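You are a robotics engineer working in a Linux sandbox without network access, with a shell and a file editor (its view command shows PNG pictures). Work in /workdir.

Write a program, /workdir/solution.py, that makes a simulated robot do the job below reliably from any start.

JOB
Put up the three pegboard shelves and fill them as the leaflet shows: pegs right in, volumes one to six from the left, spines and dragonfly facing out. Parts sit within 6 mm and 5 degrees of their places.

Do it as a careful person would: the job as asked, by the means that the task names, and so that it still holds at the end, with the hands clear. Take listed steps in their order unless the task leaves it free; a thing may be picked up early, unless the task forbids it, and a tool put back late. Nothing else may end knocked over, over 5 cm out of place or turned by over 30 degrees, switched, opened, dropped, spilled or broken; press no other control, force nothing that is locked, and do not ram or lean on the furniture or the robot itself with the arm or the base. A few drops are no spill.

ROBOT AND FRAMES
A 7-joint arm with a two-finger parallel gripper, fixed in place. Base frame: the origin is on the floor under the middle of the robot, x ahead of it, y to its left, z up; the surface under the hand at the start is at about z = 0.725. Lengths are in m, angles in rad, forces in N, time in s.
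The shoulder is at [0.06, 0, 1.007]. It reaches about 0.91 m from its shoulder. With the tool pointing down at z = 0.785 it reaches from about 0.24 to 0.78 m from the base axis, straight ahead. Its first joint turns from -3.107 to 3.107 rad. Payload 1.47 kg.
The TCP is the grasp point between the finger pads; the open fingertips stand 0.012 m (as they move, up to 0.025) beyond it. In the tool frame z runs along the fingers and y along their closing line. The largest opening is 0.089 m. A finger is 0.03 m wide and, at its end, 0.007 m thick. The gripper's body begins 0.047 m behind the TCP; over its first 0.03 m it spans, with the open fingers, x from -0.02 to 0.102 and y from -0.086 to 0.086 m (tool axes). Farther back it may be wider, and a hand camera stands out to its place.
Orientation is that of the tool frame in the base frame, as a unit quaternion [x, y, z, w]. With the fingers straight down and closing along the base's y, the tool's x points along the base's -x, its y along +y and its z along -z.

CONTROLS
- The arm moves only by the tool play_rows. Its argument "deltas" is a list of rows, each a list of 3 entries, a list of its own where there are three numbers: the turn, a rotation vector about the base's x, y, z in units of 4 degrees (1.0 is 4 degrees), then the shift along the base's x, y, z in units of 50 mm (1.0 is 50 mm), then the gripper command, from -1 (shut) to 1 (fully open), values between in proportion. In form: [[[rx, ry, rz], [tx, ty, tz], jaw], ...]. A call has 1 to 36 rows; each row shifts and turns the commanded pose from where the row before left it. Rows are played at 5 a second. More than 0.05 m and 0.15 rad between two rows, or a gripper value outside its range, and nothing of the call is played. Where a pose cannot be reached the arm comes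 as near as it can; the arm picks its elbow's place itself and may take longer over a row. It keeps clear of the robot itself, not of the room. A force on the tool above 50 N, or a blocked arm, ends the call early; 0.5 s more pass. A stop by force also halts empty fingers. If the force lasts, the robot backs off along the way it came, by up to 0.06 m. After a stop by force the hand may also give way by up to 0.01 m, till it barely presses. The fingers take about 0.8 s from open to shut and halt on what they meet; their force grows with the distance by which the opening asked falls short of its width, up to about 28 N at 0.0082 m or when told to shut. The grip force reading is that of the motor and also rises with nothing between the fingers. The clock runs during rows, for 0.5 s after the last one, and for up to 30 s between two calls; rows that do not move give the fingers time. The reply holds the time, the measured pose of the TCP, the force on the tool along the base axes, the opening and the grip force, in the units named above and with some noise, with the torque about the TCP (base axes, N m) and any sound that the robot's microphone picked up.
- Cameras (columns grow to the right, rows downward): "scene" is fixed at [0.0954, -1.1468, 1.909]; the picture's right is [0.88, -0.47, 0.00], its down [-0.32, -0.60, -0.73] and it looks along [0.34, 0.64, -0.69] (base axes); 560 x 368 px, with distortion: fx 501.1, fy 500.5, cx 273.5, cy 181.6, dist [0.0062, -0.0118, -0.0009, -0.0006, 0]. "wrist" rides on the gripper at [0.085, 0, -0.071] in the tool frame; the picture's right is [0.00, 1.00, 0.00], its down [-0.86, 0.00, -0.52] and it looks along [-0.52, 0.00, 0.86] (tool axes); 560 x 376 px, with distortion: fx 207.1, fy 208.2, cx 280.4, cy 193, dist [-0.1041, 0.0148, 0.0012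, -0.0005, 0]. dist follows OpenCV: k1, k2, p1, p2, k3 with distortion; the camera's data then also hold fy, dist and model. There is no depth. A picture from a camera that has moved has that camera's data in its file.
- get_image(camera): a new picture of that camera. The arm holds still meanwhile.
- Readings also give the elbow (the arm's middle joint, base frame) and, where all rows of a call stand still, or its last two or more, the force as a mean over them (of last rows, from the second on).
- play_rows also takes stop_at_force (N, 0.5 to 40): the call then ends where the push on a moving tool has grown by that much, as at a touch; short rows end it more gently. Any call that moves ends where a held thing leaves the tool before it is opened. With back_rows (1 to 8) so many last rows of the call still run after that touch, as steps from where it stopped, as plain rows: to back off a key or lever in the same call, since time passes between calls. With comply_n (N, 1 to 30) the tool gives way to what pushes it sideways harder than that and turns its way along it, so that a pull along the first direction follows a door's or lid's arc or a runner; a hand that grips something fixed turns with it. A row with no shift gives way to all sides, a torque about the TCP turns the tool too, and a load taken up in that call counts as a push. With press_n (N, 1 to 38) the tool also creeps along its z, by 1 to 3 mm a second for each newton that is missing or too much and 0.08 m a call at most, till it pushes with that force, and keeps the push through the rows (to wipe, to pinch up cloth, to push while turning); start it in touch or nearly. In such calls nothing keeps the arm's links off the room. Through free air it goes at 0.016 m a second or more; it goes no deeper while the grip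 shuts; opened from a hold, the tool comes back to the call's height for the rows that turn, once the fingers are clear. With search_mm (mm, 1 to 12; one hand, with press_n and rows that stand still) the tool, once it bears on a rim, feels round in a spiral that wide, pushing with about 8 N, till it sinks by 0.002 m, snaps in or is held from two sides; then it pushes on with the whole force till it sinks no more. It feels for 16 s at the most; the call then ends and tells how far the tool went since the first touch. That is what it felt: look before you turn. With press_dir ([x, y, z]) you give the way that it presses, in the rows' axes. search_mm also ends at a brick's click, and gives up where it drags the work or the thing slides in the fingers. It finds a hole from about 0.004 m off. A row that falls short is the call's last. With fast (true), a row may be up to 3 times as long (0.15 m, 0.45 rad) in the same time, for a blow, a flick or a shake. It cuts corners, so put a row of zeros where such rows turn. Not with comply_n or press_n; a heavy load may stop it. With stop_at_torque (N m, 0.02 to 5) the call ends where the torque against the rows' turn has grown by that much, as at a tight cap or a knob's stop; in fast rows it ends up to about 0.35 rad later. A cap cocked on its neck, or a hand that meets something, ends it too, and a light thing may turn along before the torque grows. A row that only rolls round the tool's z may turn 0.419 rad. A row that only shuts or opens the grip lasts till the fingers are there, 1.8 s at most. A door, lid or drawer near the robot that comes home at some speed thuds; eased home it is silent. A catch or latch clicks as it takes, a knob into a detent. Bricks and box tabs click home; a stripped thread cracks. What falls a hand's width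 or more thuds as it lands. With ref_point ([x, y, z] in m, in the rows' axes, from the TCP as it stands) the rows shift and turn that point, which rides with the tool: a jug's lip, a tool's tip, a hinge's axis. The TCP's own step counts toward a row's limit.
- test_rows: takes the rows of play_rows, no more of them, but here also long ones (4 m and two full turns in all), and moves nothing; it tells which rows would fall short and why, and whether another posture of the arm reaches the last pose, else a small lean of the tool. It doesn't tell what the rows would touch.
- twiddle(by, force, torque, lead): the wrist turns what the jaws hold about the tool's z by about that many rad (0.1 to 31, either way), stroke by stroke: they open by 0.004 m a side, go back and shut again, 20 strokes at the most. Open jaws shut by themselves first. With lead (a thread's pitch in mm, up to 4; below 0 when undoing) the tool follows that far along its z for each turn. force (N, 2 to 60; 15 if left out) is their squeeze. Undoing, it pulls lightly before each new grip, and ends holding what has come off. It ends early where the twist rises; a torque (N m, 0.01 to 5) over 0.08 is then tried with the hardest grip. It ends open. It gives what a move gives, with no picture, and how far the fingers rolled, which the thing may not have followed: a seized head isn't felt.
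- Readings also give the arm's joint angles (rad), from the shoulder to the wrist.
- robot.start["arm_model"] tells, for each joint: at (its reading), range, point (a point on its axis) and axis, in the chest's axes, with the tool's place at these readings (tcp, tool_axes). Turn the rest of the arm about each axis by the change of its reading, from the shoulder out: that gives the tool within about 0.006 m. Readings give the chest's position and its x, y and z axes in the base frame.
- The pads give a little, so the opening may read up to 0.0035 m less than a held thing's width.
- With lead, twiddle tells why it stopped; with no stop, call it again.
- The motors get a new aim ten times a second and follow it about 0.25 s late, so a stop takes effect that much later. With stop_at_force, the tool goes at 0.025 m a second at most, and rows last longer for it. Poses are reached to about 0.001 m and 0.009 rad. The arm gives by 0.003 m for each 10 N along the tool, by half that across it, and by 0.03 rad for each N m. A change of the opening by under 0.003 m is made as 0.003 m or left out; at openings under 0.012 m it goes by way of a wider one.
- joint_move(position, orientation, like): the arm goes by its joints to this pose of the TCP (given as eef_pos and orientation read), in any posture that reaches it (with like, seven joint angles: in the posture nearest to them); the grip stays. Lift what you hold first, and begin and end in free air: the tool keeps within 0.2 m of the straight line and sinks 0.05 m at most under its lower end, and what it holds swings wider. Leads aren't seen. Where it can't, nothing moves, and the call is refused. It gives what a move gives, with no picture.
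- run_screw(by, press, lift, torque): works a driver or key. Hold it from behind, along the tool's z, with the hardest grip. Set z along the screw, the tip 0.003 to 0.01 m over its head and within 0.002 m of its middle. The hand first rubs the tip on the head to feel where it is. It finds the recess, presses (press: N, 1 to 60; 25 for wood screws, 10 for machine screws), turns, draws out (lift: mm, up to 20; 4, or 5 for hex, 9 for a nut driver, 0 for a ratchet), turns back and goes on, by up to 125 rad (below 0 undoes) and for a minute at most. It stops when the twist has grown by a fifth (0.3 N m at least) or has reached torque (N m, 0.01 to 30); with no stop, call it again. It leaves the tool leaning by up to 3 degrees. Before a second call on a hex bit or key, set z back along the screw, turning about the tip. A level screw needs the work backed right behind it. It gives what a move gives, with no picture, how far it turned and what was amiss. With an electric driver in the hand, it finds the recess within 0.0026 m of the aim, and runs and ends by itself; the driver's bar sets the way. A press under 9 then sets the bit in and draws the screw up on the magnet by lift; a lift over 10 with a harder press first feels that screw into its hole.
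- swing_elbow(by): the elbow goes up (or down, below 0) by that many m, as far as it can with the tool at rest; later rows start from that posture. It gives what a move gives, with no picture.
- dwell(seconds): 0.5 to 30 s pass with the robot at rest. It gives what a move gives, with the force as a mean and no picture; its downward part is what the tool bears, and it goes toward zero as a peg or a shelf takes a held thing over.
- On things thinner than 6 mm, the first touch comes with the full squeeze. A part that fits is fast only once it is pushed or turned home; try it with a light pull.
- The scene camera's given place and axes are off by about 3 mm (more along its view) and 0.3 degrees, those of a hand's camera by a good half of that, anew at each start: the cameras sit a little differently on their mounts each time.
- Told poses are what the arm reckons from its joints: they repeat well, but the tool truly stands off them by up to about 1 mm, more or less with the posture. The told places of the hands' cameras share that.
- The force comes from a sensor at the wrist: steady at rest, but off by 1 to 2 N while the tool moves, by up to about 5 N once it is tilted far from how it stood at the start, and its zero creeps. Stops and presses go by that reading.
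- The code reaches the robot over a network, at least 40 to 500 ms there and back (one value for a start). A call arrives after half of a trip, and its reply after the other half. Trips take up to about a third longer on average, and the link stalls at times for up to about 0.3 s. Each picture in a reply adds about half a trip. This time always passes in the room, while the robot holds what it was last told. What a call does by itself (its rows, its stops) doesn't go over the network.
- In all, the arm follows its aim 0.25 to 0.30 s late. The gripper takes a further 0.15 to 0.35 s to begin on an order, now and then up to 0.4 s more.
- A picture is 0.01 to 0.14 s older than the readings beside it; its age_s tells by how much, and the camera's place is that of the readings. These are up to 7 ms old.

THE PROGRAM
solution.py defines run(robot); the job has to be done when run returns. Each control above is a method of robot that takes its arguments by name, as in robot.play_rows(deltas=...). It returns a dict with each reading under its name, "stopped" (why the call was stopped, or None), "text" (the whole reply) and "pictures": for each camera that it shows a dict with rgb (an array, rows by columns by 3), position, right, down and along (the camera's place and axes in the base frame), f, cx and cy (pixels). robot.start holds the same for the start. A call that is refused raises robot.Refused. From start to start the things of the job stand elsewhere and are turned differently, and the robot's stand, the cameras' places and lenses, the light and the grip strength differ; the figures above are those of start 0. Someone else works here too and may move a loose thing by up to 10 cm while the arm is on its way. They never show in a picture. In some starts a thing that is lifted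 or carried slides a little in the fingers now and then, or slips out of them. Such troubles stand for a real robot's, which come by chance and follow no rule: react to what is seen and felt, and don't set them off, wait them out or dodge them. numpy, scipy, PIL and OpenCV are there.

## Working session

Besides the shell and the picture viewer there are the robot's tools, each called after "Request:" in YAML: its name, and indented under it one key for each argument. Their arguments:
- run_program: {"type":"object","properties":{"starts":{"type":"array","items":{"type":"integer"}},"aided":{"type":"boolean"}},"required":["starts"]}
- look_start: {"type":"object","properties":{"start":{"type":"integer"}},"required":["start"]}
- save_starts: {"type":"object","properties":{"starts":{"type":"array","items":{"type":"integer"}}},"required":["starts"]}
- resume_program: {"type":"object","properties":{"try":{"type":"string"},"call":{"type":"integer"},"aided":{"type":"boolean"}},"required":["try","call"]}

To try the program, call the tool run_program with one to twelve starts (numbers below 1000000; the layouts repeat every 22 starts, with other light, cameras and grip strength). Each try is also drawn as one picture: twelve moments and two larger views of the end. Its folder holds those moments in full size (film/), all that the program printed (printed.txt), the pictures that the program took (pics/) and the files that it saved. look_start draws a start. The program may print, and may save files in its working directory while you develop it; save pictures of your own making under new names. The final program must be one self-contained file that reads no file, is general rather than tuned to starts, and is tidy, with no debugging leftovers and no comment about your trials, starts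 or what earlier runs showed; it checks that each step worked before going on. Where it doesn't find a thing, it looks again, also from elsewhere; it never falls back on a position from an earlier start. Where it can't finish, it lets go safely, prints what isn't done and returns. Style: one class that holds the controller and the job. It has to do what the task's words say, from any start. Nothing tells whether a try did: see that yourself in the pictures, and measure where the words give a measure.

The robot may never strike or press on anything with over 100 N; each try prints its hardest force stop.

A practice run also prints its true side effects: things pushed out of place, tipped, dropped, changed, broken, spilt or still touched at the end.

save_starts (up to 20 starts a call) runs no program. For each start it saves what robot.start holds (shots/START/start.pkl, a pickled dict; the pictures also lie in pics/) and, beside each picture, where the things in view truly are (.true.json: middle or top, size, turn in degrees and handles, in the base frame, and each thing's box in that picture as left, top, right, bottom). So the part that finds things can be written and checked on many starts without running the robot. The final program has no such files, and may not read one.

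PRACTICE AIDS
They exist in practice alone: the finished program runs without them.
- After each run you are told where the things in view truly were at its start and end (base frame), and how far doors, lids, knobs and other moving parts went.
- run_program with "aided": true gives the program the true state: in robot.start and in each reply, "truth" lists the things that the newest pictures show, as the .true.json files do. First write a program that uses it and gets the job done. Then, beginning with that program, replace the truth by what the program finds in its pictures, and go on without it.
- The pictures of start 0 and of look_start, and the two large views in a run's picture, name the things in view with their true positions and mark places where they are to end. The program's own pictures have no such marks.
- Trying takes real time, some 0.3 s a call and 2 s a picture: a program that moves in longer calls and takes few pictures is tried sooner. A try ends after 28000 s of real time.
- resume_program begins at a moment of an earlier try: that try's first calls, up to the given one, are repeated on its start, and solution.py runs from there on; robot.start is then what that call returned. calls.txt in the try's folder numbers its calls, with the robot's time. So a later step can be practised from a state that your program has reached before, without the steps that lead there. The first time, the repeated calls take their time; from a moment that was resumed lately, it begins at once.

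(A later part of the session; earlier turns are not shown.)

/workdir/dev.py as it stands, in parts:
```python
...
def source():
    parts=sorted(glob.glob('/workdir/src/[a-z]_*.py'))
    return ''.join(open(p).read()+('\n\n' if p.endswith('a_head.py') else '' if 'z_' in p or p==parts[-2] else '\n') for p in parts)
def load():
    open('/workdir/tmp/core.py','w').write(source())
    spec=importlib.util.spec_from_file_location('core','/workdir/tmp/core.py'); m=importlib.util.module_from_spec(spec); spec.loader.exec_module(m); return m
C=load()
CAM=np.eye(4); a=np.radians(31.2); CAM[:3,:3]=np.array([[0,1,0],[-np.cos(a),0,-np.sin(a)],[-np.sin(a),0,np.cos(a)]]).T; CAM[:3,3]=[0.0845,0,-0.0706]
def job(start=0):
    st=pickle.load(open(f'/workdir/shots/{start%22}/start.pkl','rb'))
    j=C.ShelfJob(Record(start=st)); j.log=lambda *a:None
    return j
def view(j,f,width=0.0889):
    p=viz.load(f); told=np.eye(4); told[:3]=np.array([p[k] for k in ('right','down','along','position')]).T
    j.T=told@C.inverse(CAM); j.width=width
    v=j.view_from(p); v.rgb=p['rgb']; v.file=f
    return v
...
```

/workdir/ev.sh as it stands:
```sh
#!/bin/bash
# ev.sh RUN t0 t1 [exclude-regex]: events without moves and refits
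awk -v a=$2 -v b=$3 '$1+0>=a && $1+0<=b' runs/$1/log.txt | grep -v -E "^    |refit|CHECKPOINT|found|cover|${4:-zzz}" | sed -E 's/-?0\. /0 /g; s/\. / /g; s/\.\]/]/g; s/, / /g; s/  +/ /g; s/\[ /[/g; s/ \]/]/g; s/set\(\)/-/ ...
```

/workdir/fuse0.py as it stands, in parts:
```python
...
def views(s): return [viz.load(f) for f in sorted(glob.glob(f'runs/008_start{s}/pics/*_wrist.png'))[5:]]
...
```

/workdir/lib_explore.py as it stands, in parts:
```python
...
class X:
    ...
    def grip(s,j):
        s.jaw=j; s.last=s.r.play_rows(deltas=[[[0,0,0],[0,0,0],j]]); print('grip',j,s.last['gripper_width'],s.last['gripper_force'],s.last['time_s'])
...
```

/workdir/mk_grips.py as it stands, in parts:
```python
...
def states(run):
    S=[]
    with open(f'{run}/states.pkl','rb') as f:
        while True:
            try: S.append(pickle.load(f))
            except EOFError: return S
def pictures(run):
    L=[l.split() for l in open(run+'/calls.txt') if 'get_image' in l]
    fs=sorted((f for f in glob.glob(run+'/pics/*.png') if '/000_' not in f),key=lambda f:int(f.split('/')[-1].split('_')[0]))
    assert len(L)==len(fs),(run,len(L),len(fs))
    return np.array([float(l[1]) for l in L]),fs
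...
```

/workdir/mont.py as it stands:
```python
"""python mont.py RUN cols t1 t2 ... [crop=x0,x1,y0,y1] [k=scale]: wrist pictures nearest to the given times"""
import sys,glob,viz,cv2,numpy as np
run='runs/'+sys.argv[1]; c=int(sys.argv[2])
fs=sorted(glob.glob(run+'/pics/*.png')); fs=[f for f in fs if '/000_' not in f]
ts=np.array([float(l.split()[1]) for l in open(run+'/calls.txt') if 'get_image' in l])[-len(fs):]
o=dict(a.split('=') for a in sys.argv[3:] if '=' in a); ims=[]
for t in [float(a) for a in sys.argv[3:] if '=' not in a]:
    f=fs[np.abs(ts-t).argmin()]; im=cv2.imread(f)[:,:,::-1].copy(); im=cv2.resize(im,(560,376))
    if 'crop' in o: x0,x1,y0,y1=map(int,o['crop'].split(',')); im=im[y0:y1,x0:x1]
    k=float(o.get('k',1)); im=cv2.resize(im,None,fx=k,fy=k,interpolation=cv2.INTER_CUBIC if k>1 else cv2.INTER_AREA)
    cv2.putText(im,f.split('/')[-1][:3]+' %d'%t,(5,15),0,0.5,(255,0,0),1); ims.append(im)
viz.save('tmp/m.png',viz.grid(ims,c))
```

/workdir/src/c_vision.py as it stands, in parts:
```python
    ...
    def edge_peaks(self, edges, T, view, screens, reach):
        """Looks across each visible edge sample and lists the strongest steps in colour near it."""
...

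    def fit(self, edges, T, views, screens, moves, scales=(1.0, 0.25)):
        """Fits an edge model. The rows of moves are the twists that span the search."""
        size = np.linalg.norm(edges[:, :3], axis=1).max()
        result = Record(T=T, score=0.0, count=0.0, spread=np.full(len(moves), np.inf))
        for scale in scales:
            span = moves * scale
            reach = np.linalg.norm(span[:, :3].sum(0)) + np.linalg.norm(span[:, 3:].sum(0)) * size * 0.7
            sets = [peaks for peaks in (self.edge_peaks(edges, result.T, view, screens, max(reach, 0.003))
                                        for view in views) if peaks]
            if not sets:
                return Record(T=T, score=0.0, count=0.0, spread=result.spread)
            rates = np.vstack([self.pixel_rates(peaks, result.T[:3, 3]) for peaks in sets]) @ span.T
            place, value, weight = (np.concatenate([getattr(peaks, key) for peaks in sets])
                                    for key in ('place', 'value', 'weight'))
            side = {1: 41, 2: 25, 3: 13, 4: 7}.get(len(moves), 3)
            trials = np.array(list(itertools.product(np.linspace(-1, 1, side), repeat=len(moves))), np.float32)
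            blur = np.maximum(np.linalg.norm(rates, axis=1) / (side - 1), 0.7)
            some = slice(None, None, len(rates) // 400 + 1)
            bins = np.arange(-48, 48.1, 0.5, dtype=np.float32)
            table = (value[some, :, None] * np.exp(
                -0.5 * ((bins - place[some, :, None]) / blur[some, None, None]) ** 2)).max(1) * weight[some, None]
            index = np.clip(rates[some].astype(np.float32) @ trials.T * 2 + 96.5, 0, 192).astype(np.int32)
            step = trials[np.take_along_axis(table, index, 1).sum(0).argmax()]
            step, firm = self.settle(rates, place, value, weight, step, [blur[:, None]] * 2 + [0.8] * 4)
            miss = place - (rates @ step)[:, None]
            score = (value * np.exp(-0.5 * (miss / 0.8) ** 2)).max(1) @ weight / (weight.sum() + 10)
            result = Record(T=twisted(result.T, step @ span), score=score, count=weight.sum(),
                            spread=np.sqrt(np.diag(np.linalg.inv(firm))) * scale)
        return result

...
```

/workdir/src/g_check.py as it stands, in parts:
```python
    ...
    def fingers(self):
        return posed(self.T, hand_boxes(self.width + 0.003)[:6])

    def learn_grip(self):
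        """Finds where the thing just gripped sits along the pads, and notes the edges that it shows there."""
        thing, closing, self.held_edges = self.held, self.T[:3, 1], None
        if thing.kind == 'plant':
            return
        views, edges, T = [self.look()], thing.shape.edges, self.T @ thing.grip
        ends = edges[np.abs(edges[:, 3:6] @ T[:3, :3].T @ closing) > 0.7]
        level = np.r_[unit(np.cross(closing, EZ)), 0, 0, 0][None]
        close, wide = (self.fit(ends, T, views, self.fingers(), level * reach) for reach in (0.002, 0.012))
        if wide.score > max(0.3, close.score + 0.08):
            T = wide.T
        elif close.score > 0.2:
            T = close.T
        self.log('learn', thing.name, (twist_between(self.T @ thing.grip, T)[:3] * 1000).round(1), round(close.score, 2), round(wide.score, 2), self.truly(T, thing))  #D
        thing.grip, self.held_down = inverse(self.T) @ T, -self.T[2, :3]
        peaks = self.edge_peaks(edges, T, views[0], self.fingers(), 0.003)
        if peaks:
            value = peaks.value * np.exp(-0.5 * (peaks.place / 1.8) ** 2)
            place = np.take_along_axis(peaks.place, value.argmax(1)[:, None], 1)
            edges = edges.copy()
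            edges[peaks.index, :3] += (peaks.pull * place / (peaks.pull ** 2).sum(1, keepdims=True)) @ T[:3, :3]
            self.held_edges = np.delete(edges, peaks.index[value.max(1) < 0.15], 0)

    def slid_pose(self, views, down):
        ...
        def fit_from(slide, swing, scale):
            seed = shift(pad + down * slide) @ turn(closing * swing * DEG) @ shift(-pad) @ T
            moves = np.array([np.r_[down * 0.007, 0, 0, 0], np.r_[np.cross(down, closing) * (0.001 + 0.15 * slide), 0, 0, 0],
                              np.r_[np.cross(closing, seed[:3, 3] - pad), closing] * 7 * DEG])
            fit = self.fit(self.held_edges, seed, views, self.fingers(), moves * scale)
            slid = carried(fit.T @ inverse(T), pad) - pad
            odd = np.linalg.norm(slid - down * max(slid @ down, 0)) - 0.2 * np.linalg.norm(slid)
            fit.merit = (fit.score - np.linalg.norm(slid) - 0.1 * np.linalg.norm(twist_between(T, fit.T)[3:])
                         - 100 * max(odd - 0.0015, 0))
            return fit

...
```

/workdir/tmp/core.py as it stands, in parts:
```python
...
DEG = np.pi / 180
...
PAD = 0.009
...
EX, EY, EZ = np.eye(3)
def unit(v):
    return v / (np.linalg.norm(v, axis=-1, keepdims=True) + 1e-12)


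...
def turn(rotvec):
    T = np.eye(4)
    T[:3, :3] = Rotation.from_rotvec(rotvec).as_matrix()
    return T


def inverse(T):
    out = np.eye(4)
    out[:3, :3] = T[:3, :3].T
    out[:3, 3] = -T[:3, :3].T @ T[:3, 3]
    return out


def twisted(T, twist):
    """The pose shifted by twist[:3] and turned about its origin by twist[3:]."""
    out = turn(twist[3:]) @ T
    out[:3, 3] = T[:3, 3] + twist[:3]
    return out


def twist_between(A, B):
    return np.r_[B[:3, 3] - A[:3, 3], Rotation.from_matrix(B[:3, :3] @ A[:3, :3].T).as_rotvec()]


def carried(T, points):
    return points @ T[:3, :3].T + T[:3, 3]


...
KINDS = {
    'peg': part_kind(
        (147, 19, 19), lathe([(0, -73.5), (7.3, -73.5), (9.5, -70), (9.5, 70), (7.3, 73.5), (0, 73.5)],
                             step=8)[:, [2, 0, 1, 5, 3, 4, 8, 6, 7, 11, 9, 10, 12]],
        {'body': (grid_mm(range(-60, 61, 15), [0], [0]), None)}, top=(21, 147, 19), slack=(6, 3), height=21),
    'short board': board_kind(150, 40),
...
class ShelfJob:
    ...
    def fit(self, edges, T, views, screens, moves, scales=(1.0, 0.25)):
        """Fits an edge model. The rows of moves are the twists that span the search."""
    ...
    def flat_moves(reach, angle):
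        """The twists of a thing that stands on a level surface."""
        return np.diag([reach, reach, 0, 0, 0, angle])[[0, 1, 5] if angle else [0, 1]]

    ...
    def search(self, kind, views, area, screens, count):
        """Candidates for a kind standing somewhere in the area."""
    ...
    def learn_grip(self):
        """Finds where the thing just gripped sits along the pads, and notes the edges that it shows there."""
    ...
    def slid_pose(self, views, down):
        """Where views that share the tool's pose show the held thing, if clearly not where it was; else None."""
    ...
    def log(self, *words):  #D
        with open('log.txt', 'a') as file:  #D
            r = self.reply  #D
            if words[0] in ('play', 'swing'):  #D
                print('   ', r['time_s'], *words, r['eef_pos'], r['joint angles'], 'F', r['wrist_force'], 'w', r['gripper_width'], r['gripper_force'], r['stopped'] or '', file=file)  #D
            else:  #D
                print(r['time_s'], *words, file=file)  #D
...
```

```bash
cd /workdir && ls runs/023_start9; grep -E " 42[57]\.[0-9] s" runs/023_start9/calls.txt | cut -c1-400; ./ev.sh 023_start15 640 700 "plan|learn" 130 | head; ./ev.sh 023_start2 900 1300 "learn" 150 | head -50
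```

```text
calls.txt
film
film.png
log.txt
pics
printed.txt
solution.py
states.pkl
truths.pkl
241 425.3 s play_rows
242 427.5 s play_rows
642.9 peck 0.0 0.0 9.079041217161251
645.7 peg depth 36.87862284447335
649.0 sideways  [0.5 1.7 0.1]
653.9 TROUBLE the peg 4 did not come to rest as it should
655.7 TROUBLE the peg 4 cannot be put there as it is held
658.4 grip peg 4 1 0.6 0.6 [-1 0 1 0 0 0]  oak p [-1.9 -0.4 1.2] yaw 0 tilt 90
662.2 grip peg 4 1 0.57 0.57 [0 0 -1 0 -1 0]  oak p [-0.9 -1.1 1.1] yaw 0 tilt 90
667.7 grip peg 4 1 0.44 0.44 [1 0 -1 0 1 -0]  oak p [-1.7 -1 0.1] yaw 0 tilt 90
675.9 released off [0.1 -0.3 -0.4 -0.1 -0.4 -0.2]
906.4 pushed peg 5 [0.7 0.3 0.8 -0.1 0.1 0.1]
909.7 plan peg 6 (- 4.1 [0.778 -0.231] '' [0.0 0.0]  0.016 [-17.0 0.0 13.0] [0.74 0.0 -0.67])
939.6 grip peg 6 1 0.5 0.42 [1 0 -14 0 -16 0]  oak p [0 0.3 0.2] yaw 0 tilt 90
943.6 grip peg 6 1 0.55 0.55 [0 0 -1 0 1 0]  oak p [-0.3 -0.5 -0.5] yaw 0 tilt 90
948.9 grip peg 6 1 0.56 0.55 [1 0 0 0 1 0]  oak p [0 0 -0.2] yaw 0 tilt 90
954.8 peck 0.0 0.0 10.242410681579209
957.8 peg depth 36.54241044188577
961.8 sideways True [-0.4 1.8 0.2]
963.0 released off [-2.4 1.2 -1 0.6 0.2 0.1]
983.3 pushed peg 6 [0.8 -1.6 0.9 0 0.2 0]
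986.7 plan long board (- 3.1 [0.762 0.049] '' [0.0 0.0]  0.016 [-23.0 0.0 0.0] [0.0 0.26 -0.97])
1016.0 grip long board 1 0.48 0.49 [0 -1 1 -1 0 -0]  long [-0.3 0.8 -0.3] yaw 24 tilt 106
1024.3 grip long board 1 0.48 0.51 [-3 0 0 0 0 2]  long [-0.5 -0.8 0] yaw 0 tilt 2
1033.3 grip long board 1 0.28 0.3 [-8 0 0 0 0 3]  long [-0.6 -1.7 -1.1] yaw 0 tilt 2
1045.5 released off [0.7 -0.2 0.7 0 -0.1 0]
1062.6 INSPECT long board [1 -2.5 0 0 0 0] True  long [0.5 -0.9 0.1] yaw 0 tilt 2
1062.6 plan left board ({'volume 5'} 14.9 [0.762 0.289] '' [0.0 0.0]  0.016 [-37.0 0.0 0.0] [0.26 0.0 -0.97])
1062.6 plan volume 5 (- 4.6 [0.465 -0.511] 'aside' [0.0 0.0]  0.016 [-0.0 0.0 29.0] [0.0 -0.0 -1.0])
1095.8 grip volume 5 1 0.48 0.4 [0 0 -3 0 -1 -0]  teal [-1 1.3 0.7] yaw 1 tilt 5
1103.5 grip volume 5 1 0.48 0.53 [1 -1 1 1 0 -0]  teal [-0.2 0 -0.6] yaw 0 tilt 11
1110.2 grip volume 5 1 0.43 0.49 [0 0 1 1 1 -0]  teal [-0.8 0.9 0.4] yaw 0 tilt 0
1119.4 released off [0.2 -0.4 0.1 -0.2 -0.2 0]
1125.2 plan left board (- 4.9 [0.762 0.289] '' [0.0 0.0]  0.016 [-37.0 0.0 0.0] [0.26 0.0 -0.97])
1156.1 grip left board 1 0.33 0.33 [-1 0 2 0 0 0]  short [0.8 0 0.1] yaw 23 tilt 90
1164.0 grip left board 1 0.34 0.29 [4 3 0 0 0 4]  short [-0.3 0.7 -0.4] yaw 0 tilt 2
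1172.2 SLID left board 1 0.27 0.37 [-12 -11 0 0 0 -15]  short [-0.6 0.4 -1] yaw 0 tilt 1
1175.0 SLID left board 2 0.28 0.41 [-12 -11 0 0 0 -15]  short [0 -0.4 -0.4] yaw 0 tilt 1
1180.9 TROUBLE the left board cannot be put there as it is held
1180.9 AUDIT short walnut board [0.63 0.289 0.98] 90.0 2 nearest left board [11 11 -0] HELD
1180.9 grip left board 1 0.36 0.4 [1 2 0 0 0 4]  short [12.1 11.4 0] yaw 15 tilt 2
1189.1 AUDIT short walnut board [0.555 -0.175 0.935] 0.0 90 nearest left board [14 0 -9] HELD
1189.1 grip left board 1 0.27 0.25 [6 0 -4 0 -19 0]  short [13.9 -0.4 -8.7] yaw -35 tilt 90
1195.9 AUDIT short walnut board [0.554 -0.177 0.824] 0.0 90 nearest left board [14 0 -8] HELD
1195.9 grip left board 1 0.22 0.24 [6 0 -3 0 -19 -0]  short [13.6 0.5 -8.4] yaw 14 tilt 90
1203.5 TROUBLE the left board did not come to rest as it should
1203.5 AUDIT short walnut board [0.554 -0.176 0.934] 0.0 90 nearest left board [13 0 -8] HELD
1205.6 AUDIT short walnut board [0.554 -0.176 0.974] 0.0 90 nearest left board [13 0 -9] HELD
1205.6 grip left board 1 0.24 0.26 [2 0 -1 0 -11 -0]  short [13.3 0.4 -8.6] yaw -41 tilt 90
1208.9 grip left board 1 0.22 0.26 [8 0 -11 0 -16 0]  short [13.4 0.2 -8.5] yaw 14 tilt 90
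1216.3 grip left board 1 0.27 0.25 [9 0 -13 0 -18 0]  short [13.3 0.5 -8] yaw 14 tilt 90
1223.9 TROUBLE the left board did not come to rest as it should
1226.0 AUDIT short walnut board [0.553 -0.176 0.975] 0.0 90 nearest left board [13 0 -7] HELD
1226.0 grip left board 1 0.21 0.26 [3 0 -7 0 -9 0]  short [13.2 0.1 -6.9] yaw 14 tilt 90
1229.3 AUDIT short walnut board [0.553 -0.176 0.935] 0.0 90 nearest left board [12 0 -8] HELD
1229.3 grip left board 1 0.23 0.26 [6 0 -6 0 -20 -0]  short [12.4 -0.5 -7.7] yaw -11 tilt 90
1235.9 grip left board 1 0.28 0.27 [-1 0 0 0 3 0]  short [12.4 -0.4 -12.7] yaw -11 tilt 90
1240.8 released off [1.2 0.3 18.4 0.1 0 -0.2]
1247.0 AUDIT short walnut board [0.575 -0.175 0.782] 0.0 90 nearest left board [34 1 -1] 
1247.0 plan left board (- 4.1 [0.762 0.289] '' [0.0 0.0]  0.016 [-37.0 0.0 0.0] [0.26 -0.0 -0.97])
1253.9 TROUBLE the left board is not where it was
```

```bash
cd /workdir && python mont.py 023_start2 2 1150 1164 1172.2 1175 k=1 && grep -h "SLID" runs/023_start*/log.txt | sed -E 's/  +/ /g; s/\. / /g' | cut -c1-130
```

```text
190.8 SLID volume 4 1 0.33 0.47 [ 1 -1 -10 3 1 0.] truth cream [-0.7 -0.3 -1.4] yaw 0 tilt 2
193.1 SLID volume 4 2 0.37 0.49 [ 1 -1 -11 3 1 0.] truth cream [-0.7 -0.5 -1.9] yaw 0 tilt 2
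745.1 SLID peg 4 1 0.24 0.38 [ 5 0 -14 -0 -8 -0.] truth oak p [-1.7 -0.5 0.3] yaw 0 tilt 90
1102.6 SLID left board 1 0.3 0.37 [ 3 -2 0 0 0 -3.] truth short [ 0.8 -1 -0.1] yaw -1 tilt 2
1295.8 SLID volume 1 1 0.09 0.61 [ -5 -0 -30 0 -4 -0.] truth blue [ -8.5 -1.6 -29.9] yaw 0 tilt 0
1297.9 SLID volume 1 2 0.11 0.59 [ -5 -0 -31 0 -3 -0.] truth blue [ -8.9 -0.7 -29.8] yaw 0 tilt 0
1388.2 SLID volume 2 1 0.29 0.65 [ 14 11 -25 1 -18 -7.] truth green [ 15.4 9.7 -22.3] yaw -1 tilt 29
1391.2 SLID volume 2 2 0.32 0.67 [ 13 11 -25 1 -18 -7.] truth green [ 15.1 10 -23.9] yaw -1 tilt 29
1466.8 SLID volume 2 1 0.33 0.48 [ 1 -0 -11 0 1 -0.] truth green [ 1 -1.7 -2.3] yaw 0 tilt 0
1468.9 SLID volume 2 2 0.37 0.49 [ 1 -0 -10 0 1 -0.] truth green [ 1 -1.3 -2.5] yaw 0 tilt 0
1646.3 SLID volume 4 1 0.39 0.48 [ 3 0 -5 0 -0 -0.] truth cream [-0.1 0 -0.3] yaw 0 tilt 2
1826.4 SLID volume 6 1 0.38 0.5 [ 3 1 -2 1 -2 0.] truth brown [ 1.4 -0 0.8] yaw 0 tilt 0
1996.9 SLID right bookend 1 0.36 0.44 [-0 -0 -1 0 4 -0.] truth small [ 19 209.7 -29.3] yaw 0 tilt 2
1998.8 SLID right bookend 2 0.37 0.45 [ 1 -0 -1 0 2 -0.] truth small [ 18.9 209.7 -69.3] yaw 0 tilt 2
2259.4 SLID vase 1 0.34 0.49 [ 1 0 0 -0 0 -0.] 
140.7 SLID volume 1 1 0.45 0.53 [ 0 -1 2 1 0 -0.] truth blue [-0.4 0.6 0.6] yaw 0 tilt 0
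152.5 SLID volume 1 1 0.33 0.4 [ 1 -2 -3 1 0 -0.] truth blue [-0.5 0.4 0.7] yaw 0 tilt 0
155.2 SLID volume 1 2 0.36 0.48 [ 1 -2 -3 1 1 -0.] truth blue [ 0.4 1.2 -0.4] yaw 0 tilt 0
223.0 SLID volume 6 1 0.36 0.46 [ 1 -2 0 0 0 -0.] truth brown [-0.2 0.4 -3.1] yaw 0 tilt 4
1172.2 SLID left board 1 0.27 0.37 [-12 -11 -0 0 0 -15.] truth short [-0.6 0.4 -1 ] yaw 0 tilt 1
1175.0 SLID left board 2 0.28 0.41 [-12 -11 -0 0 0 -15.] truth short [ 0 -0.4 -0.4] yaw 0 tilt 1
145.9 SLID volume 1 1 0.35 0.43 [ 1 -2 -4 -3 -2 -0.] truth blue [0.2 2.8 0.4] yaw 1 tilt 1
157.6 SLID volume 1 1 0.33 0.44 [ 0 -1 -5 -2 -1 0.] truth blue [0.2 1.4 0.6] yaw 0 tilt 0
160.1 SLID volume 1 2 0.35 0.46 [ 0 -1 -5 -2 -1 0.] truth blue [0.1 1.6 0.1] yaw 0 tilt 0
217.8 SLID left bookend 1 0.23 0.38 [ 2 -0 -8 -4 3 -1.] truth small [-1.7 -1.1 -0.9] yaw 3 tilt 17
220.2 SLID left bookend 2 0.23 0.33 [-0 -1 -2 -5 4 -1.] truth small [-1.4 -2.2 -1.3] yaw 3 tilt 17
237.0 SLID left bookend 1 0.31 0.41 [ 1 1 -7 -4 5 -0.] truth small [-0.9 -0.8 1.8] yaw 1 tilt 7
733.1 SLID peg 3 1 0.16 0.37 [ 1 0 -17 0 0 0.] truth oak p [-1.1 2.6 0.7] yaw 0 tilt 90
814.2 SLID peg 4 1 0.39 0.48 [ 4 -0 -9 0 -2 0.] truth oak p [-0.2 0.7 0.4] yaw 0 tilt 90
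1042.4 SLID long board 1 0.1 0.32 [ 7 1 0 -0 0 3.] truth long [2.1 0.9 1.8] yaw -1 tilt 2
1122.7 SLID volume 5 1 0.3 0.43 [ 1 -1 -5 3 2 0.] truth teal [ 0.6 0.2 -4.8] yaw 0 tilt 10
1459.5 SLID volume 1 1 0.21 0.53 [-2 0 -9 -0 1 0.] truth blue [ 1.1 1.4 -0.7] yaw 0 tilt 1
1462.0 SLID volume 1 2 0.2 0.56 [-2 0 -9 -0 2 0.] truth blue [ 1.1 1 -1.7] yaw 0 tilt 1
1623.5 SLID volume 3 1 0.23 0.47 [ 2 -0 -5 -0 -5 0.] truth red p [ 0.8 1.7 -0.4] yaw 0 tilt 2
1635.1 SLID volume 3 1 0.23 0.41 [-1 0 -5 -0 -1 0.] truth red p [1.8 1.3 0.4] yaw 0 tilt 2
1637.6 SLID volume 3 2 0.31 0.42 [-2 0 -5 0 1 0.] truth red p [1.2 1.5 0 ] yaw 0 tilt 2
1837.4 SLID volume 5 1 0.35 0.44 [ 2 -0 -3 0 1 -0.] truth teal [ 1.4 2.2 -0.1] yaw 0 tilt 2
1839.8 SLID volume 5 2 0.29 0.38 [-2 0 -5 0 0 -0.] truth teal [ 0.9 1.7 -0 ] yaw 0 tilt 2
267.1 SLID volume 6 1 0.38 0.45 [ 1 -1 -4 1 1 -0.] truth brown [-1.4 2.3 -0.2] yaw 1 tilt 0
269.2 SLID volume 6 2 0.41 0.47 [ 1 -1 1 -1 -1 0.] truth brown [-1.7 2.6 -0.4] yaw 1 tilt 0
109.6 SLID volume 3 1 0.43 0.5 [-2 0 1 0 1 0.] truth red p [ 5.8 -0.7 1.3] yaw 0 tilt 6
165.8 SLID volume 5 1 0.5 0.62 [-0 0 -6 0 1 0.] truth teal [ 0.3 0.3 -6.1] yaw 1 tilt 5
167.5 SLID volume 5 2 0.53 0.66 [-0 0 -6 0 1 0.] truth teal [-0.3 -0 -5.7] yaw 0 tilt 5
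178.5 SLID volume 5 1 0.25 0.36 [ 1 -4 -7 -2 -1 -0.] truth teal [-0.6 -0.6 1 ] yaw 0 tilt 0
285.5 SLID peg 1 1 0.43 0.53 [ 4 -0 -9 -0 -3 0.] truth oak p [0.4 0.5 0.3] yaw 0 tilt 90
```

View /workdir/tmp/m.png

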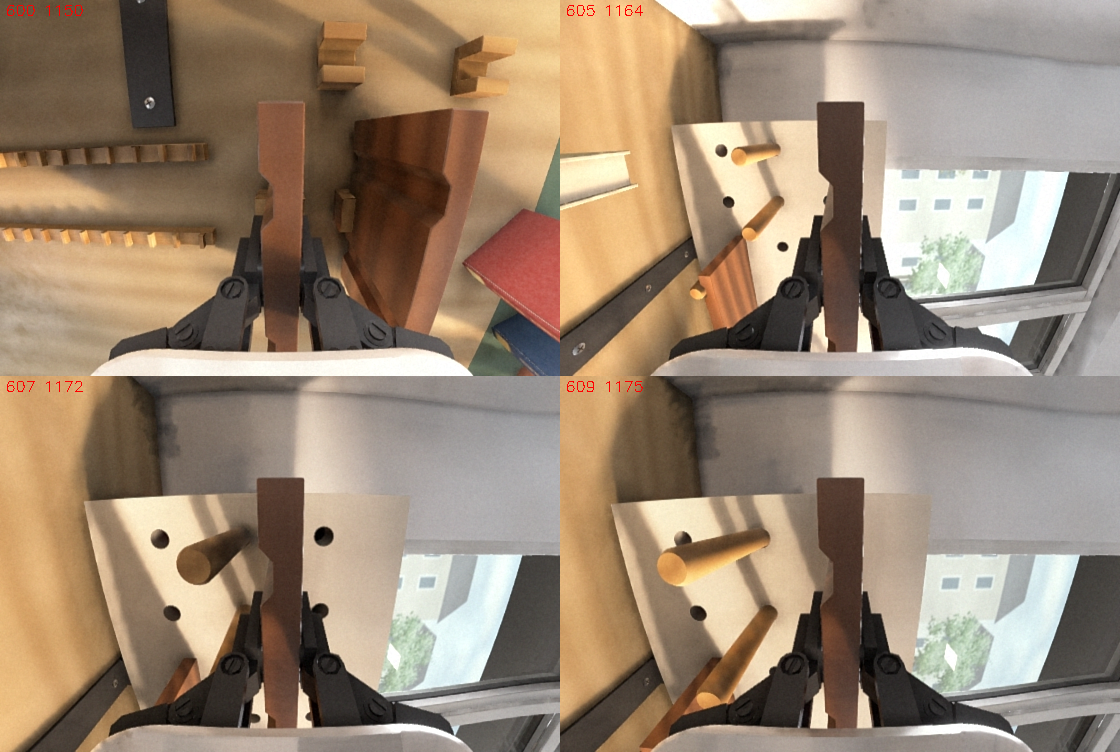

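```bash
cd /workdir && cat mk_grips.py; grep -h "learn" runs/023_start15/log.txt | sed -E 's/  +/ /g; s/\. / /g' | cut -c1-130 | head -12
```

```text
import glob,re,pickle,ast,numpy as np,sys
from dev import *
def states(run):
    S=[]
    with open(f'{run}/states.pkl','rb') as f:
        while True:
            try: S.append(pickle.load(f))
            except EOFError: return S
def pictures(run):
    L=[l.split() for l in open(run+'/calls.txt') if 'get_image' in l]
    fs=sorted((f for f in glob.glob(run+'/pics/*.png') if '/000_' not in f),key=lambda f:int(f.split('/')[-1].split('_')[0]))
    assert len(L)==len(fs),(run,len(L),len(fs))
    return np.array([float(l[1]) for l in L]),fs
if __name__=='__main__':
  out=[]
  for run in sorted(glob.glob('runs/01[256]_start*')):
    S=states(run); ts,fs=pictures(run); w=0; n=0; last=None
    for l in open(run+'/log.txt'):
        m=re.search(r' w ([0-9.]+) ',l)
        if m and l.startswith('  '): w=float(m.group(1))
        if ' released ' in l or 'ERROR' in l: n=0
        m=re.match(r'([0-9.]+) grip (.*?) truth (.....) \[(.*?)\] yaw (\S+) tilt (\S+) (\[\[.*)',l)
        if not m: continue
        t=float(m.group(1)); st=[s for s in S if s[0]<=t][-1][2]; name=m.group(2)
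        kind=[x.kind for x in st['things'] if x.name==name][0]
        off=np.array(m.group(4).split(),float)
        ok=np.linalg.norm(off)<45 and m.group(3).strip()[:3] in {'peg':['oak'],'book':['blu','gre','red','cre','tea','bro'],'bookend':['sma'],'short board':['sho'],'long board':['lon'],'frame':['dra'],'vase':['blu'],'plant':['lit']}[kind]
        k=np.searchsorted(ts,t-0.05)
        out.append(dict(run=run,t=t,file=fs[min(k,len(fs)-1)],name=name,kind=kind,width=w,grip=np.vstack([ast.literal_eval(m.group(7)),[0,0,0,1]]),mount=st['mount'],cast=st['cast'],off=off if ok else None,tilt=float(m.group(6)),stage=n,lag=ts[min(k,len(fs)-1)]-t)); n+=1
  pickle.dump(out,open('tmp/grips.pkl','wb'))
  print(len(out),sum(o['off'] is not None for o in out),np.percentile([o['lag'] for o in out],[0,50,100]))
117.9 learn volume 3 [ 1.5 -0.1 0 ] 0.41 0.33 truth red p [-2 -0.3 0 ] yaw 0 tilt 0
172.4 learn volume 4 [-0.3 0.1 0 ] 0.43 0.43 truth cream [ 1.1 -1.2 0 ] yaw 0 tilt 0
244.4 learn volume 5 [-1.9 -0.3 0 ] 0.38 0.38 truth teal [ 0.4 -0.3 -0 ] yaw -1 tilt 0
355.8 learn peg 1 [0.9 0 0 ] 0.35 0.35 truth oak p [-1.9 -0.9 0 ] yaw 0 tilt 90
423.8 learn peg 2 [0 0 0.] 0.18 0.18 truth oak p [-1.3 -1 -0 ] yaw 0 tilt 90
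493.5 learn peg 2 [0 0 0.] 0.17 0.17 truth oak p [-1.2 -0.9 -0 ] yaw 0 tilt 90
557.6 learn peg 3 [0.8 0 0 ] 0.2 0.2 truth oak p [-2 -0.4 -0 ] yaw 0 tilt 90
623.9 learn peg 4 [0.5 0 0 ] 0.26 0.26 truth oak p [-1.9 -1.1 0 ] yaw 0 tilt 90
740.6 learn peg 4 [ 0.3 -0 0 ] 0.24 0.24 truth oak p [-1.4 -1 0 ] yaw 0 tilt 90
831.9 learn long board [0 0 0.] 0.0 0.01 truth long [ 0.1 -0.3 0.5] yaw 0 tilt 90
883.9 learn peg 5 [0 0 0.] 0.17 0.17 truth oak p [-0.9 -1.5 -0 ] yaw 0 tilt 90
949.5 learn peg 6 [0.7 0 0 ] 0.25 0.25 truth oak p [-1.3 -0.7 -0 ] yaw -1 tilt 90
```

```bash
cd /workdir && cat > mk_carries.py <<'E'
from mk_grips import *
WORD={'book':'volume','short board':'short','long board':'long','plant':'succul','frame':'plaque'}
def truths(run):
    S=[]
    with open(f'{run}/truths.pkl','rb') as f:
        while True:
            try: S.append(pickle.load(f))
            except EOFError: return S
if __name__=='__main__':
  out=[]
  for run in sorted(sum((glob.glob(f'runs/{p}_start*') for p in sys.argv[1:]),[])):
    S=states(run); ts,fs=pictures(run); TR=truths(run); assert len(TR)==len(fs),(run,len(TR),len(fs)); cur=None
    tt=np.array([t[0] for t in TR]); j=job(int(run.split('start')[1]))
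    for l in open(run+'/log.txt'):
        m=re.match(r'([0-9.]+) (learn|grip|SLID) ([a-z ]+?(?: \d(?= (?:\[|\d)))?) (?:\[|\d)',l)
        if not m: continue
        t=float(m.group(1)); k=np.searchsorted(tt,t+0.01)-1
        if m.group(2)=='learn':
            st=[s for s in S if s[0]<=t][-1][2]; th=[x for x in st['things'] if x.name==m.group(3)][0]
            j.mount=st['mount']; j.held=None
            T=j.fit(C.KINDS[th.kind].edges,th.T,[view(j,fs[i],TR[i][1]) for i in (k-2,k-1)],[],j.flat_moves(0.005,0 if th.kind=='vase' else 0.05)).T
            v=view(j,fs[k],TR[k][1]); g=C.inverse(j.T)@T
            if th.kind!='vase':
                a=np.abs(g[1,:3]).argmax(); n=g[:3,a]*np.sign(g[1,a]); g[:3,:3]=C.turn(np.cross(n,C.EY))[:3,:3]@g[:3,:3]
            g[1,3]=g[1,3] if th.kind=='bookend' else 0
            cur=dict(run=run,name=th.name,kind=th.kind,mount=st['mount'],grip=g,looks=[]); out.append(cur); last=T[:3,3]; lastT=j.T
        elif cur is None or cur['looks'][-1]['k']==k: continue
        p=viz.load(fs[k]); told=np.eye(4); told[:3]=np.array([p[q] for q in ('right','down','along','position')]).T; tool=told@C.inverse(CAM)
        c=[(C.carried(C.inverse(tool),np.array(x['centre'])),x) for x in TR[k][2] or [] if WORD.get(cur['kind'],cur['kind']) in x['name']]
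        c=[x for x in c if np.linalg.norm(x[0]-cur['grip'][:3,3])<0.05 and abs(x[0][1]-cur['grip'][1,3])<0.006]
        cur['looks'].append(dict(k=k,t=t,file=fs[k],width=TR[k][1],centre=c[0][0] if c else None))
  out=[o for o in out if len(o['looks'])>1]
  pickle.dump(out,open('tmp/carries.pkl','wb'))
  print(len(out),sum(len(o['looks'])-1 for o in out),sum(l['centre'] is not None for o in out for l in o['looks'][1:]))
  d=[np.linalg.norm(l['centre']-o['looks'][0]['centre']) for o in out if o['looks'][0]['centre'] is not None for l in o['looks'][1:] if l['centre'] is not None]
  print(np.histogram(np.array(d)*1000,[0,1,2,3,4,6,10,20,50])[0])
E
python mk_carries.py 018 019 023 2>&1 | tail -5
```

```text
                                           ~~~~~~^^^^^
  File "/workdir/mk_carries.py", line 5, in truths
    with open(f'{run}/truths.pkl','rb') as f:
         ~~~~^^^^^^^^^^^^^^^^^^^^^^^^^^
FileNotFoundError: [Errno 2] No such file or directory: 'runs/018_start16/truths.pkl'
```

```bash
cd /workdir && timeout 550 python mk_carries.py 019 023 2>&1 | tail -3
cat > t_track.py <<'E'
from dev import *
import time
np.set_printoptions(suppress=True,linewidth=200)
D=pickle.load(open('tmp/carries.pkl','rb'))
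part,parts=int(sys.argv[1]),int(sys.argv[2]); only=sys.argv[3:] 
res=[]
for n,o in enumerate(D):
    if n%parts!=part or (only and o['kind'] not in only and str(n) not in only) or o['kind']=='plant': continue
    j=job(0); j.mount=o['mount']; j.truly=lambda *a:''; logs=[]; j.log=lambda *a:logs.append(a)
    th=Record(name=o['name'],kind=o['kind'],shape=C.KINDS[o['kind']],grip=o['grip'].copy()); j.held=th
    l=o['looks'][0]; v=view(j,l['file'],l['width']); j.look=lambda:v; j.learn_grip(); g0=th.grip.copy(); c0=l['centre']
    for l in o['looks'][1:]:
        v=view(j,l['file'],l['width']); here=j.T; t0=time.time()
        down,j.held_down=C.unit((j.held_down-here[2,:3])*(1,0,1)),-here[2,:3]
        T=j.slid_pose([v],here[:3,:3]@down); before=th.grip
        if T is not None: th.grip=C.inverse(here)@T
        est=(th.grip-g0)[:3,3]*1000
        true=None if c0 is None or l['centre'] is None else (l['centre']-c0)*1000
        res.append(dict(n=n,run=o['run'][5:],t=l['t'],kind=o['kind'],est=est,true=true,flag=T is not None,log=logs[-1][3:6],dt=time.time()-t0))
        if only: print(n,l['t'],est.round(),None if true is None else true.round(),logs[-1][0],logs[-1][3:6])
pickle.dump(res,open(f'tmp/track{part}.pkl','wb'))
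E
cat > t_track.sh <<'E'
export OMP_NUM_THREADS=1 OPENBLAS_NUM_THREADS=1
python t_track.py 0 2 & sleep 2; python t_track.py 1 2; wait
python - <<'F'
import pickle,numpy as np
R=sum((pickle.load(open(f'tmp/track{k}.pkl','rb')) for k in (0,1)),[]); K=[r for r in R if r['true'] is not None]
for kind in sorted({r['kind'] for r in R}):
    k=[r for r in K if r['kind']==kind]; a=[r for r in R if r['kind']==kind]
    e=np.array([np.linalg.norm((r['est']-r['true'])[::2]) for r in k]); t=np.array([np.linalg.norm(r['true'][::2]) for r in k])
    print(kind,len(a),'truth',len(k),'slid',(t>4).sum(),'err>4',(e>4).sum(),'of still',((e>4)&(t<=4)).sum(),'flags',sum(r['flag'] for r in a),'still score p10/50',np.percentile([r['log'][0] for r in a],[10,50]).round(2),'dt',round(np.mean([r['dt'] for r in a]),2))
seen=set()
for r in sorted(K,key=lambda r:(r['n'],r['t'])):
    if np.linalg.norm((r['est']-r['true'])[::2])>4 and r['n'] not in seen and len(seen)<22: seen.add(r['n']); print(r['n'],r['run'],r['t'],r['kind'],r['est'][::2].round(),r['true'][::2].round(),r['flag'],*r['log'][:2])
F
E
timeout 400 bash t_track.sh
```

```text
130 513 469
[235 106  18  11  14  66   2  17]
book 254 truth 254 slid 96 err>4 72 of still 0 flags 16 still score p10/50 [0.37 0.56] dt 0.23
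bookend 31 truth 14 slid 0 err>4 5 of still 5 flags 2 still score p10/50 [0.35 0.52] dt 0.17
frame 14 truth 0 slid 0 err>4 0 of still 0 flags 0 still score p10/50 [0.47 0.55] dt 0.2
long board 26 truth 26 slid 2 err>4 2 of still 0 flags 1 still score p10/50 [0.38 0.42] dt 0.16
peg 143 truth 143 slid 0 err>4 0 of still 0 flags 0 still score p10/50 [0.49 0.57] dt 0.13
short board 32 truth 32 slid 1 err>4 0 of still 0 flags 2 still score p10/50 [0.35 0.43] dt 0.2
vase 13 truth 0 slid 0 err>4 0 of still 0 flags 0 still score p10/50 [0.53 0.62] dt 0.24
11 019_start0 753.0 book [-0. -1.] [  1. -10.] True 0.27 0.37
12 019_start0 806.2 book [0. 0.] [ 1. -8.] False 0.32 0.34
13 019_start0 861.2 book [0. 0.] [ 0. -9.] False 0.27 0.32
14 019_start0 914.5 book [ 1. -0.] [ 0. -9.] True 0.26 0.39
15 019_start0 969.8 book [0. 0.] [ 1. -7.] False 0.29 0.39
46 019_start5 506.1 long board [0. 0.] [-2.  4.] False 0.45 0.47
47 019_start5 705.5 book [3. 0.] [  1. -10.] True 0.37 0.51
64 023_start15 1311.3 book [-20.  24.] [-25.  24.] False 0.69 0.7
65 023_start15 1388.2 book [ 9. 27.] [ 0. 27.] True 0.33 0.51
93 023_start21 217.8 bookend [-1. 13.] [ 1. -0.] True 0.24 0.39
122 023_start9 165.8 book [0. 0.] [0. 6.] False 0.51 0.55
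```

```bash
cd /workdir && python - <<'E'
def sub(f,a,b):
    s=open(f).read(); assert s.count(a)==1,(f,a,s.count(a)); open(f,'w').write(s.replace(a,b))
sub('t_track.py',"grip=o['grip'].copy())","grip=C.twisted(o['grip'],np.random.default_rng(n).normal(0,1,6)*(.0007,.0007,.0007,.008,.008,.008)))")
sub('t_track.py',"if n%parts!=part or","if 11<=n<=15 or n%parts!=part or")
E
timeout 400 bash t_track.sh
python - <<'E'
def sub(f,a,b):
    s=open('/workdir/src/'+f).read(); assert s.count(a)==1,(f,a,s.count(a)); open('/workdir/src/'+f,'w').write(s.replace(a,b))
sub('c_vision.py','''moves, scales=(1.0, 0.25)):
        """Fits an edge model. The rows of moves are the twists that span the search."""''','''moves, loose=np.zeros((0, 6)), scales=(1.0, 0.25)):
        """Fits an edge model. The rows of moves are the twists that span the search; loose ones are only settled."""''')
sub('c_vision.py',"spread=np.full(len(moves), np.inf))","spread=np.inf)")
sub('c_vision.py',"            span = moves * scale\n","            span = np.vstack([moves * scale, loose])\n")
sub('c_vision.py',"""            blur = np.maximum(np.linalg.norm(rates, axis=1) / (side - 1), 0.7)
""","""            trials = np.pad(trials, ((0, 0), (0, len(loose))))
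            blur = np.maximum(np.linalg.norm(rates / np.r_[[side - 1] * len(moves), [1.5] * len(loose)], axis=1), 0.7)
""")
sub('g_check.py','''    def learn_grip(self):''','''    def finger_play(self):
        """The small twists of a held thing that come of the fingers' give."""
        pad, (across, closing, along) = carried(self.T, PAD * EZ), self.T[:3, :3].T
        return np.array([np.r_[closing * 0.0005, 0, 0, 0]] + [
            np.r_[np.cross(axis, carried(self.T, self.held.grip[:3, 3]) - pad), axis] * 0.5 * DEG for axis in (across, along)])

    def learn_grip(self):''')
sub('g_check.py',"self.fingers(), level * reach) for reach in (0.002, 0.012))","self.fingers(), level * reach) for reach in (0.002, 0.012))")
sub('g_check.py','''        peaks = self.edge_peaks(edges, T, views[0], self.fingers(), 0.003)
        if peaks:
            value = peaks.value * np.exp(-0.5 * (peaks.place / 1.8) ** 2)
            place = np.take_along_axis(peaks.place, value.argmax(1)[:, None], 1)
            edges = edges.copy()
            edges[peaks.index, :3] += (peaks.pull * place / (peaks.pull ** 2).sum(1, keepdims=True)) @ T[:3, :3]
''','''        moves = np.pad(self.T[:3, :3].T * 0.002, ((0, 0), (0, 3)))
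        shown = self.fit(edges, T, views, self.fingers(), moves, self.finger_play()).T
        peaks = self.edge_peaks(edges, shown, views[0], self.fingers(), 0.003)
        if peaks:
            value = peaks.value * np.exp(-0.5 * (peaks.place / 1.5) ** 2)
            place = np.take_along_axis(peaks.place, value.argmax(1)[:, None], 1)
            edges = edges.copy()
            edges[peaks.index, :3] += (peaks.pull * place / (peaks.pull ** 2).sum(1, keepdims=True)) @ shown[:3, :3]
            edges[:, :3] = carried(inverse(T) @ shown, edges[:, :3])
''')
sub('g_check.py','''self.fingers(), moves * scale)
''','''self.fingers(), moves * scale, self.finger_play())
            change = twist_between(T, fit.T).reshape(2, 3)
            fit.T = twisted(T, np.r_[change[0] - closing * (change[0] @ closing), closing * (change[1] @ closing)])
''')
E
cd /workdir; grep -n "spread" src/*.py | cut -c1-110; timeout 400 bash t_track.sh
```

```text
book 211 truth 211 slid 63 err>4 43 of still 0 flags 14 still score p10/50 [0.41 0.55] dt 0.23
bookend 31 truth 14 slid 0 err>4 0 of still 0 flags 1 still score p10/50 [0.31 0.51] dt 0.19
frame 14 truth 0 slid 0 err>4 0 of still 0 flags 0 still score p10/50 [0.39 0.53] dt 0.22
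long board 26 truth 26 slid 2 err>4 2 of still 0 flags 0 still score p10/50 [0.12 0.44] dt 0.2
peg 143 truth 143 slid 0 err>4 0 of still 0 flags 0 still score p10/50 [0.36 0.53] dt 0.14
short board 32 truth 32 slid 1 err>4 0 of still 0 flags 2 still score p10/50 [0.26 0.4 ] dt 0.23
vase 13 truth 0 slid 0 err>4 0 of still 0 flags 0 still score p10/50 [0.56 0.63] dt 0.24
16 019_start1 130.9 book [ 3. 21.] [ 9. 23.] False 0.33 0.41
46 019_start5 506.1 long board [0. 0.] [-2.  4.] False 0.46 0.47
47 019_start5 705.5 book [3. 0.] [  1. -10.] True 0.36 0.52
64 023_start15 1295.8 book [-18.  25.] [-23.  22.] True 0.14 0.6
65 023_start15 1388.2 book [ 8. 28.] [ 0. 27.] True 0.31 0.54
122 023_start9 165.8 book [0. 0.] [0. 6.] False 0.54 0.59
src/c_vision.py:123:        result = Record(T=T, score=0.0, count=0.0, spread=np.inf)
src/c_vision.py:130:                return Record(T=T, score=0.0, count=0.0, spread=result.spread)
src/c_vision.py:148:                            spread=np.sqrt(np.diag(np.linalg.inv(firm))) * scale)
src/g_check.py:14:        self.log('refit', thing.name, len(views), reach, (twist_between(T, fit.T) * ([1000] 
book 211 truth 211 slid 63 err>4 42 of still 0 flags 19 still score p10/50 [0.46 0.62] dt 0.24
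bookend 31 truth 14 slid 0 err>4 0 of still 0 flags 1 still score p10/50 [0.51 0.56] dt 0.17
frame 14 truth 0 slid 0 err>4 0 of still 0 flags 0 still score p10/50 [0.39 0.57] dt 0.21
long board 26 truth 26 slid 2 err>4 1 of still 0 flags 1 still score p10/50 [0.45 0.52] dt 0.16
peg 143 truth 143 slid 0 err>4 0 of still 0 flags 0 still score p10/50 [0.5  0.58] dt 0.13
short board 32 truth 32 slid 1 err>4 1 of still 0 flags 0 still score p10/50 [0.41 0.48] dt 0.2
vase 13 truth 0 slid 0 err>4 0 of still 0 flags 0 still score p10/50 [0.56 0.63] dt 0.25
46 019_start5 506.1 long board [0. 0.] [-2.  4.] False 0.48 0.52
47 019_start5 705.5 book [0. 0.] [  1. -10.] False 0.43 0.52
64 023_start15 1295.8 book [-19.  24.] [-23.  22.] True 0.28 0.71
65 023_start15 1388.2 book [ 6. 26.] [ 0. 27.] True 0.34 0.65
89 023_start2 1235.9 short board [0. 0.] [-3.  3.] False 0.52 0.53
105 023_start21 1122.7 book [0. 0.] [2. 4.] False 0.43 0.45
```

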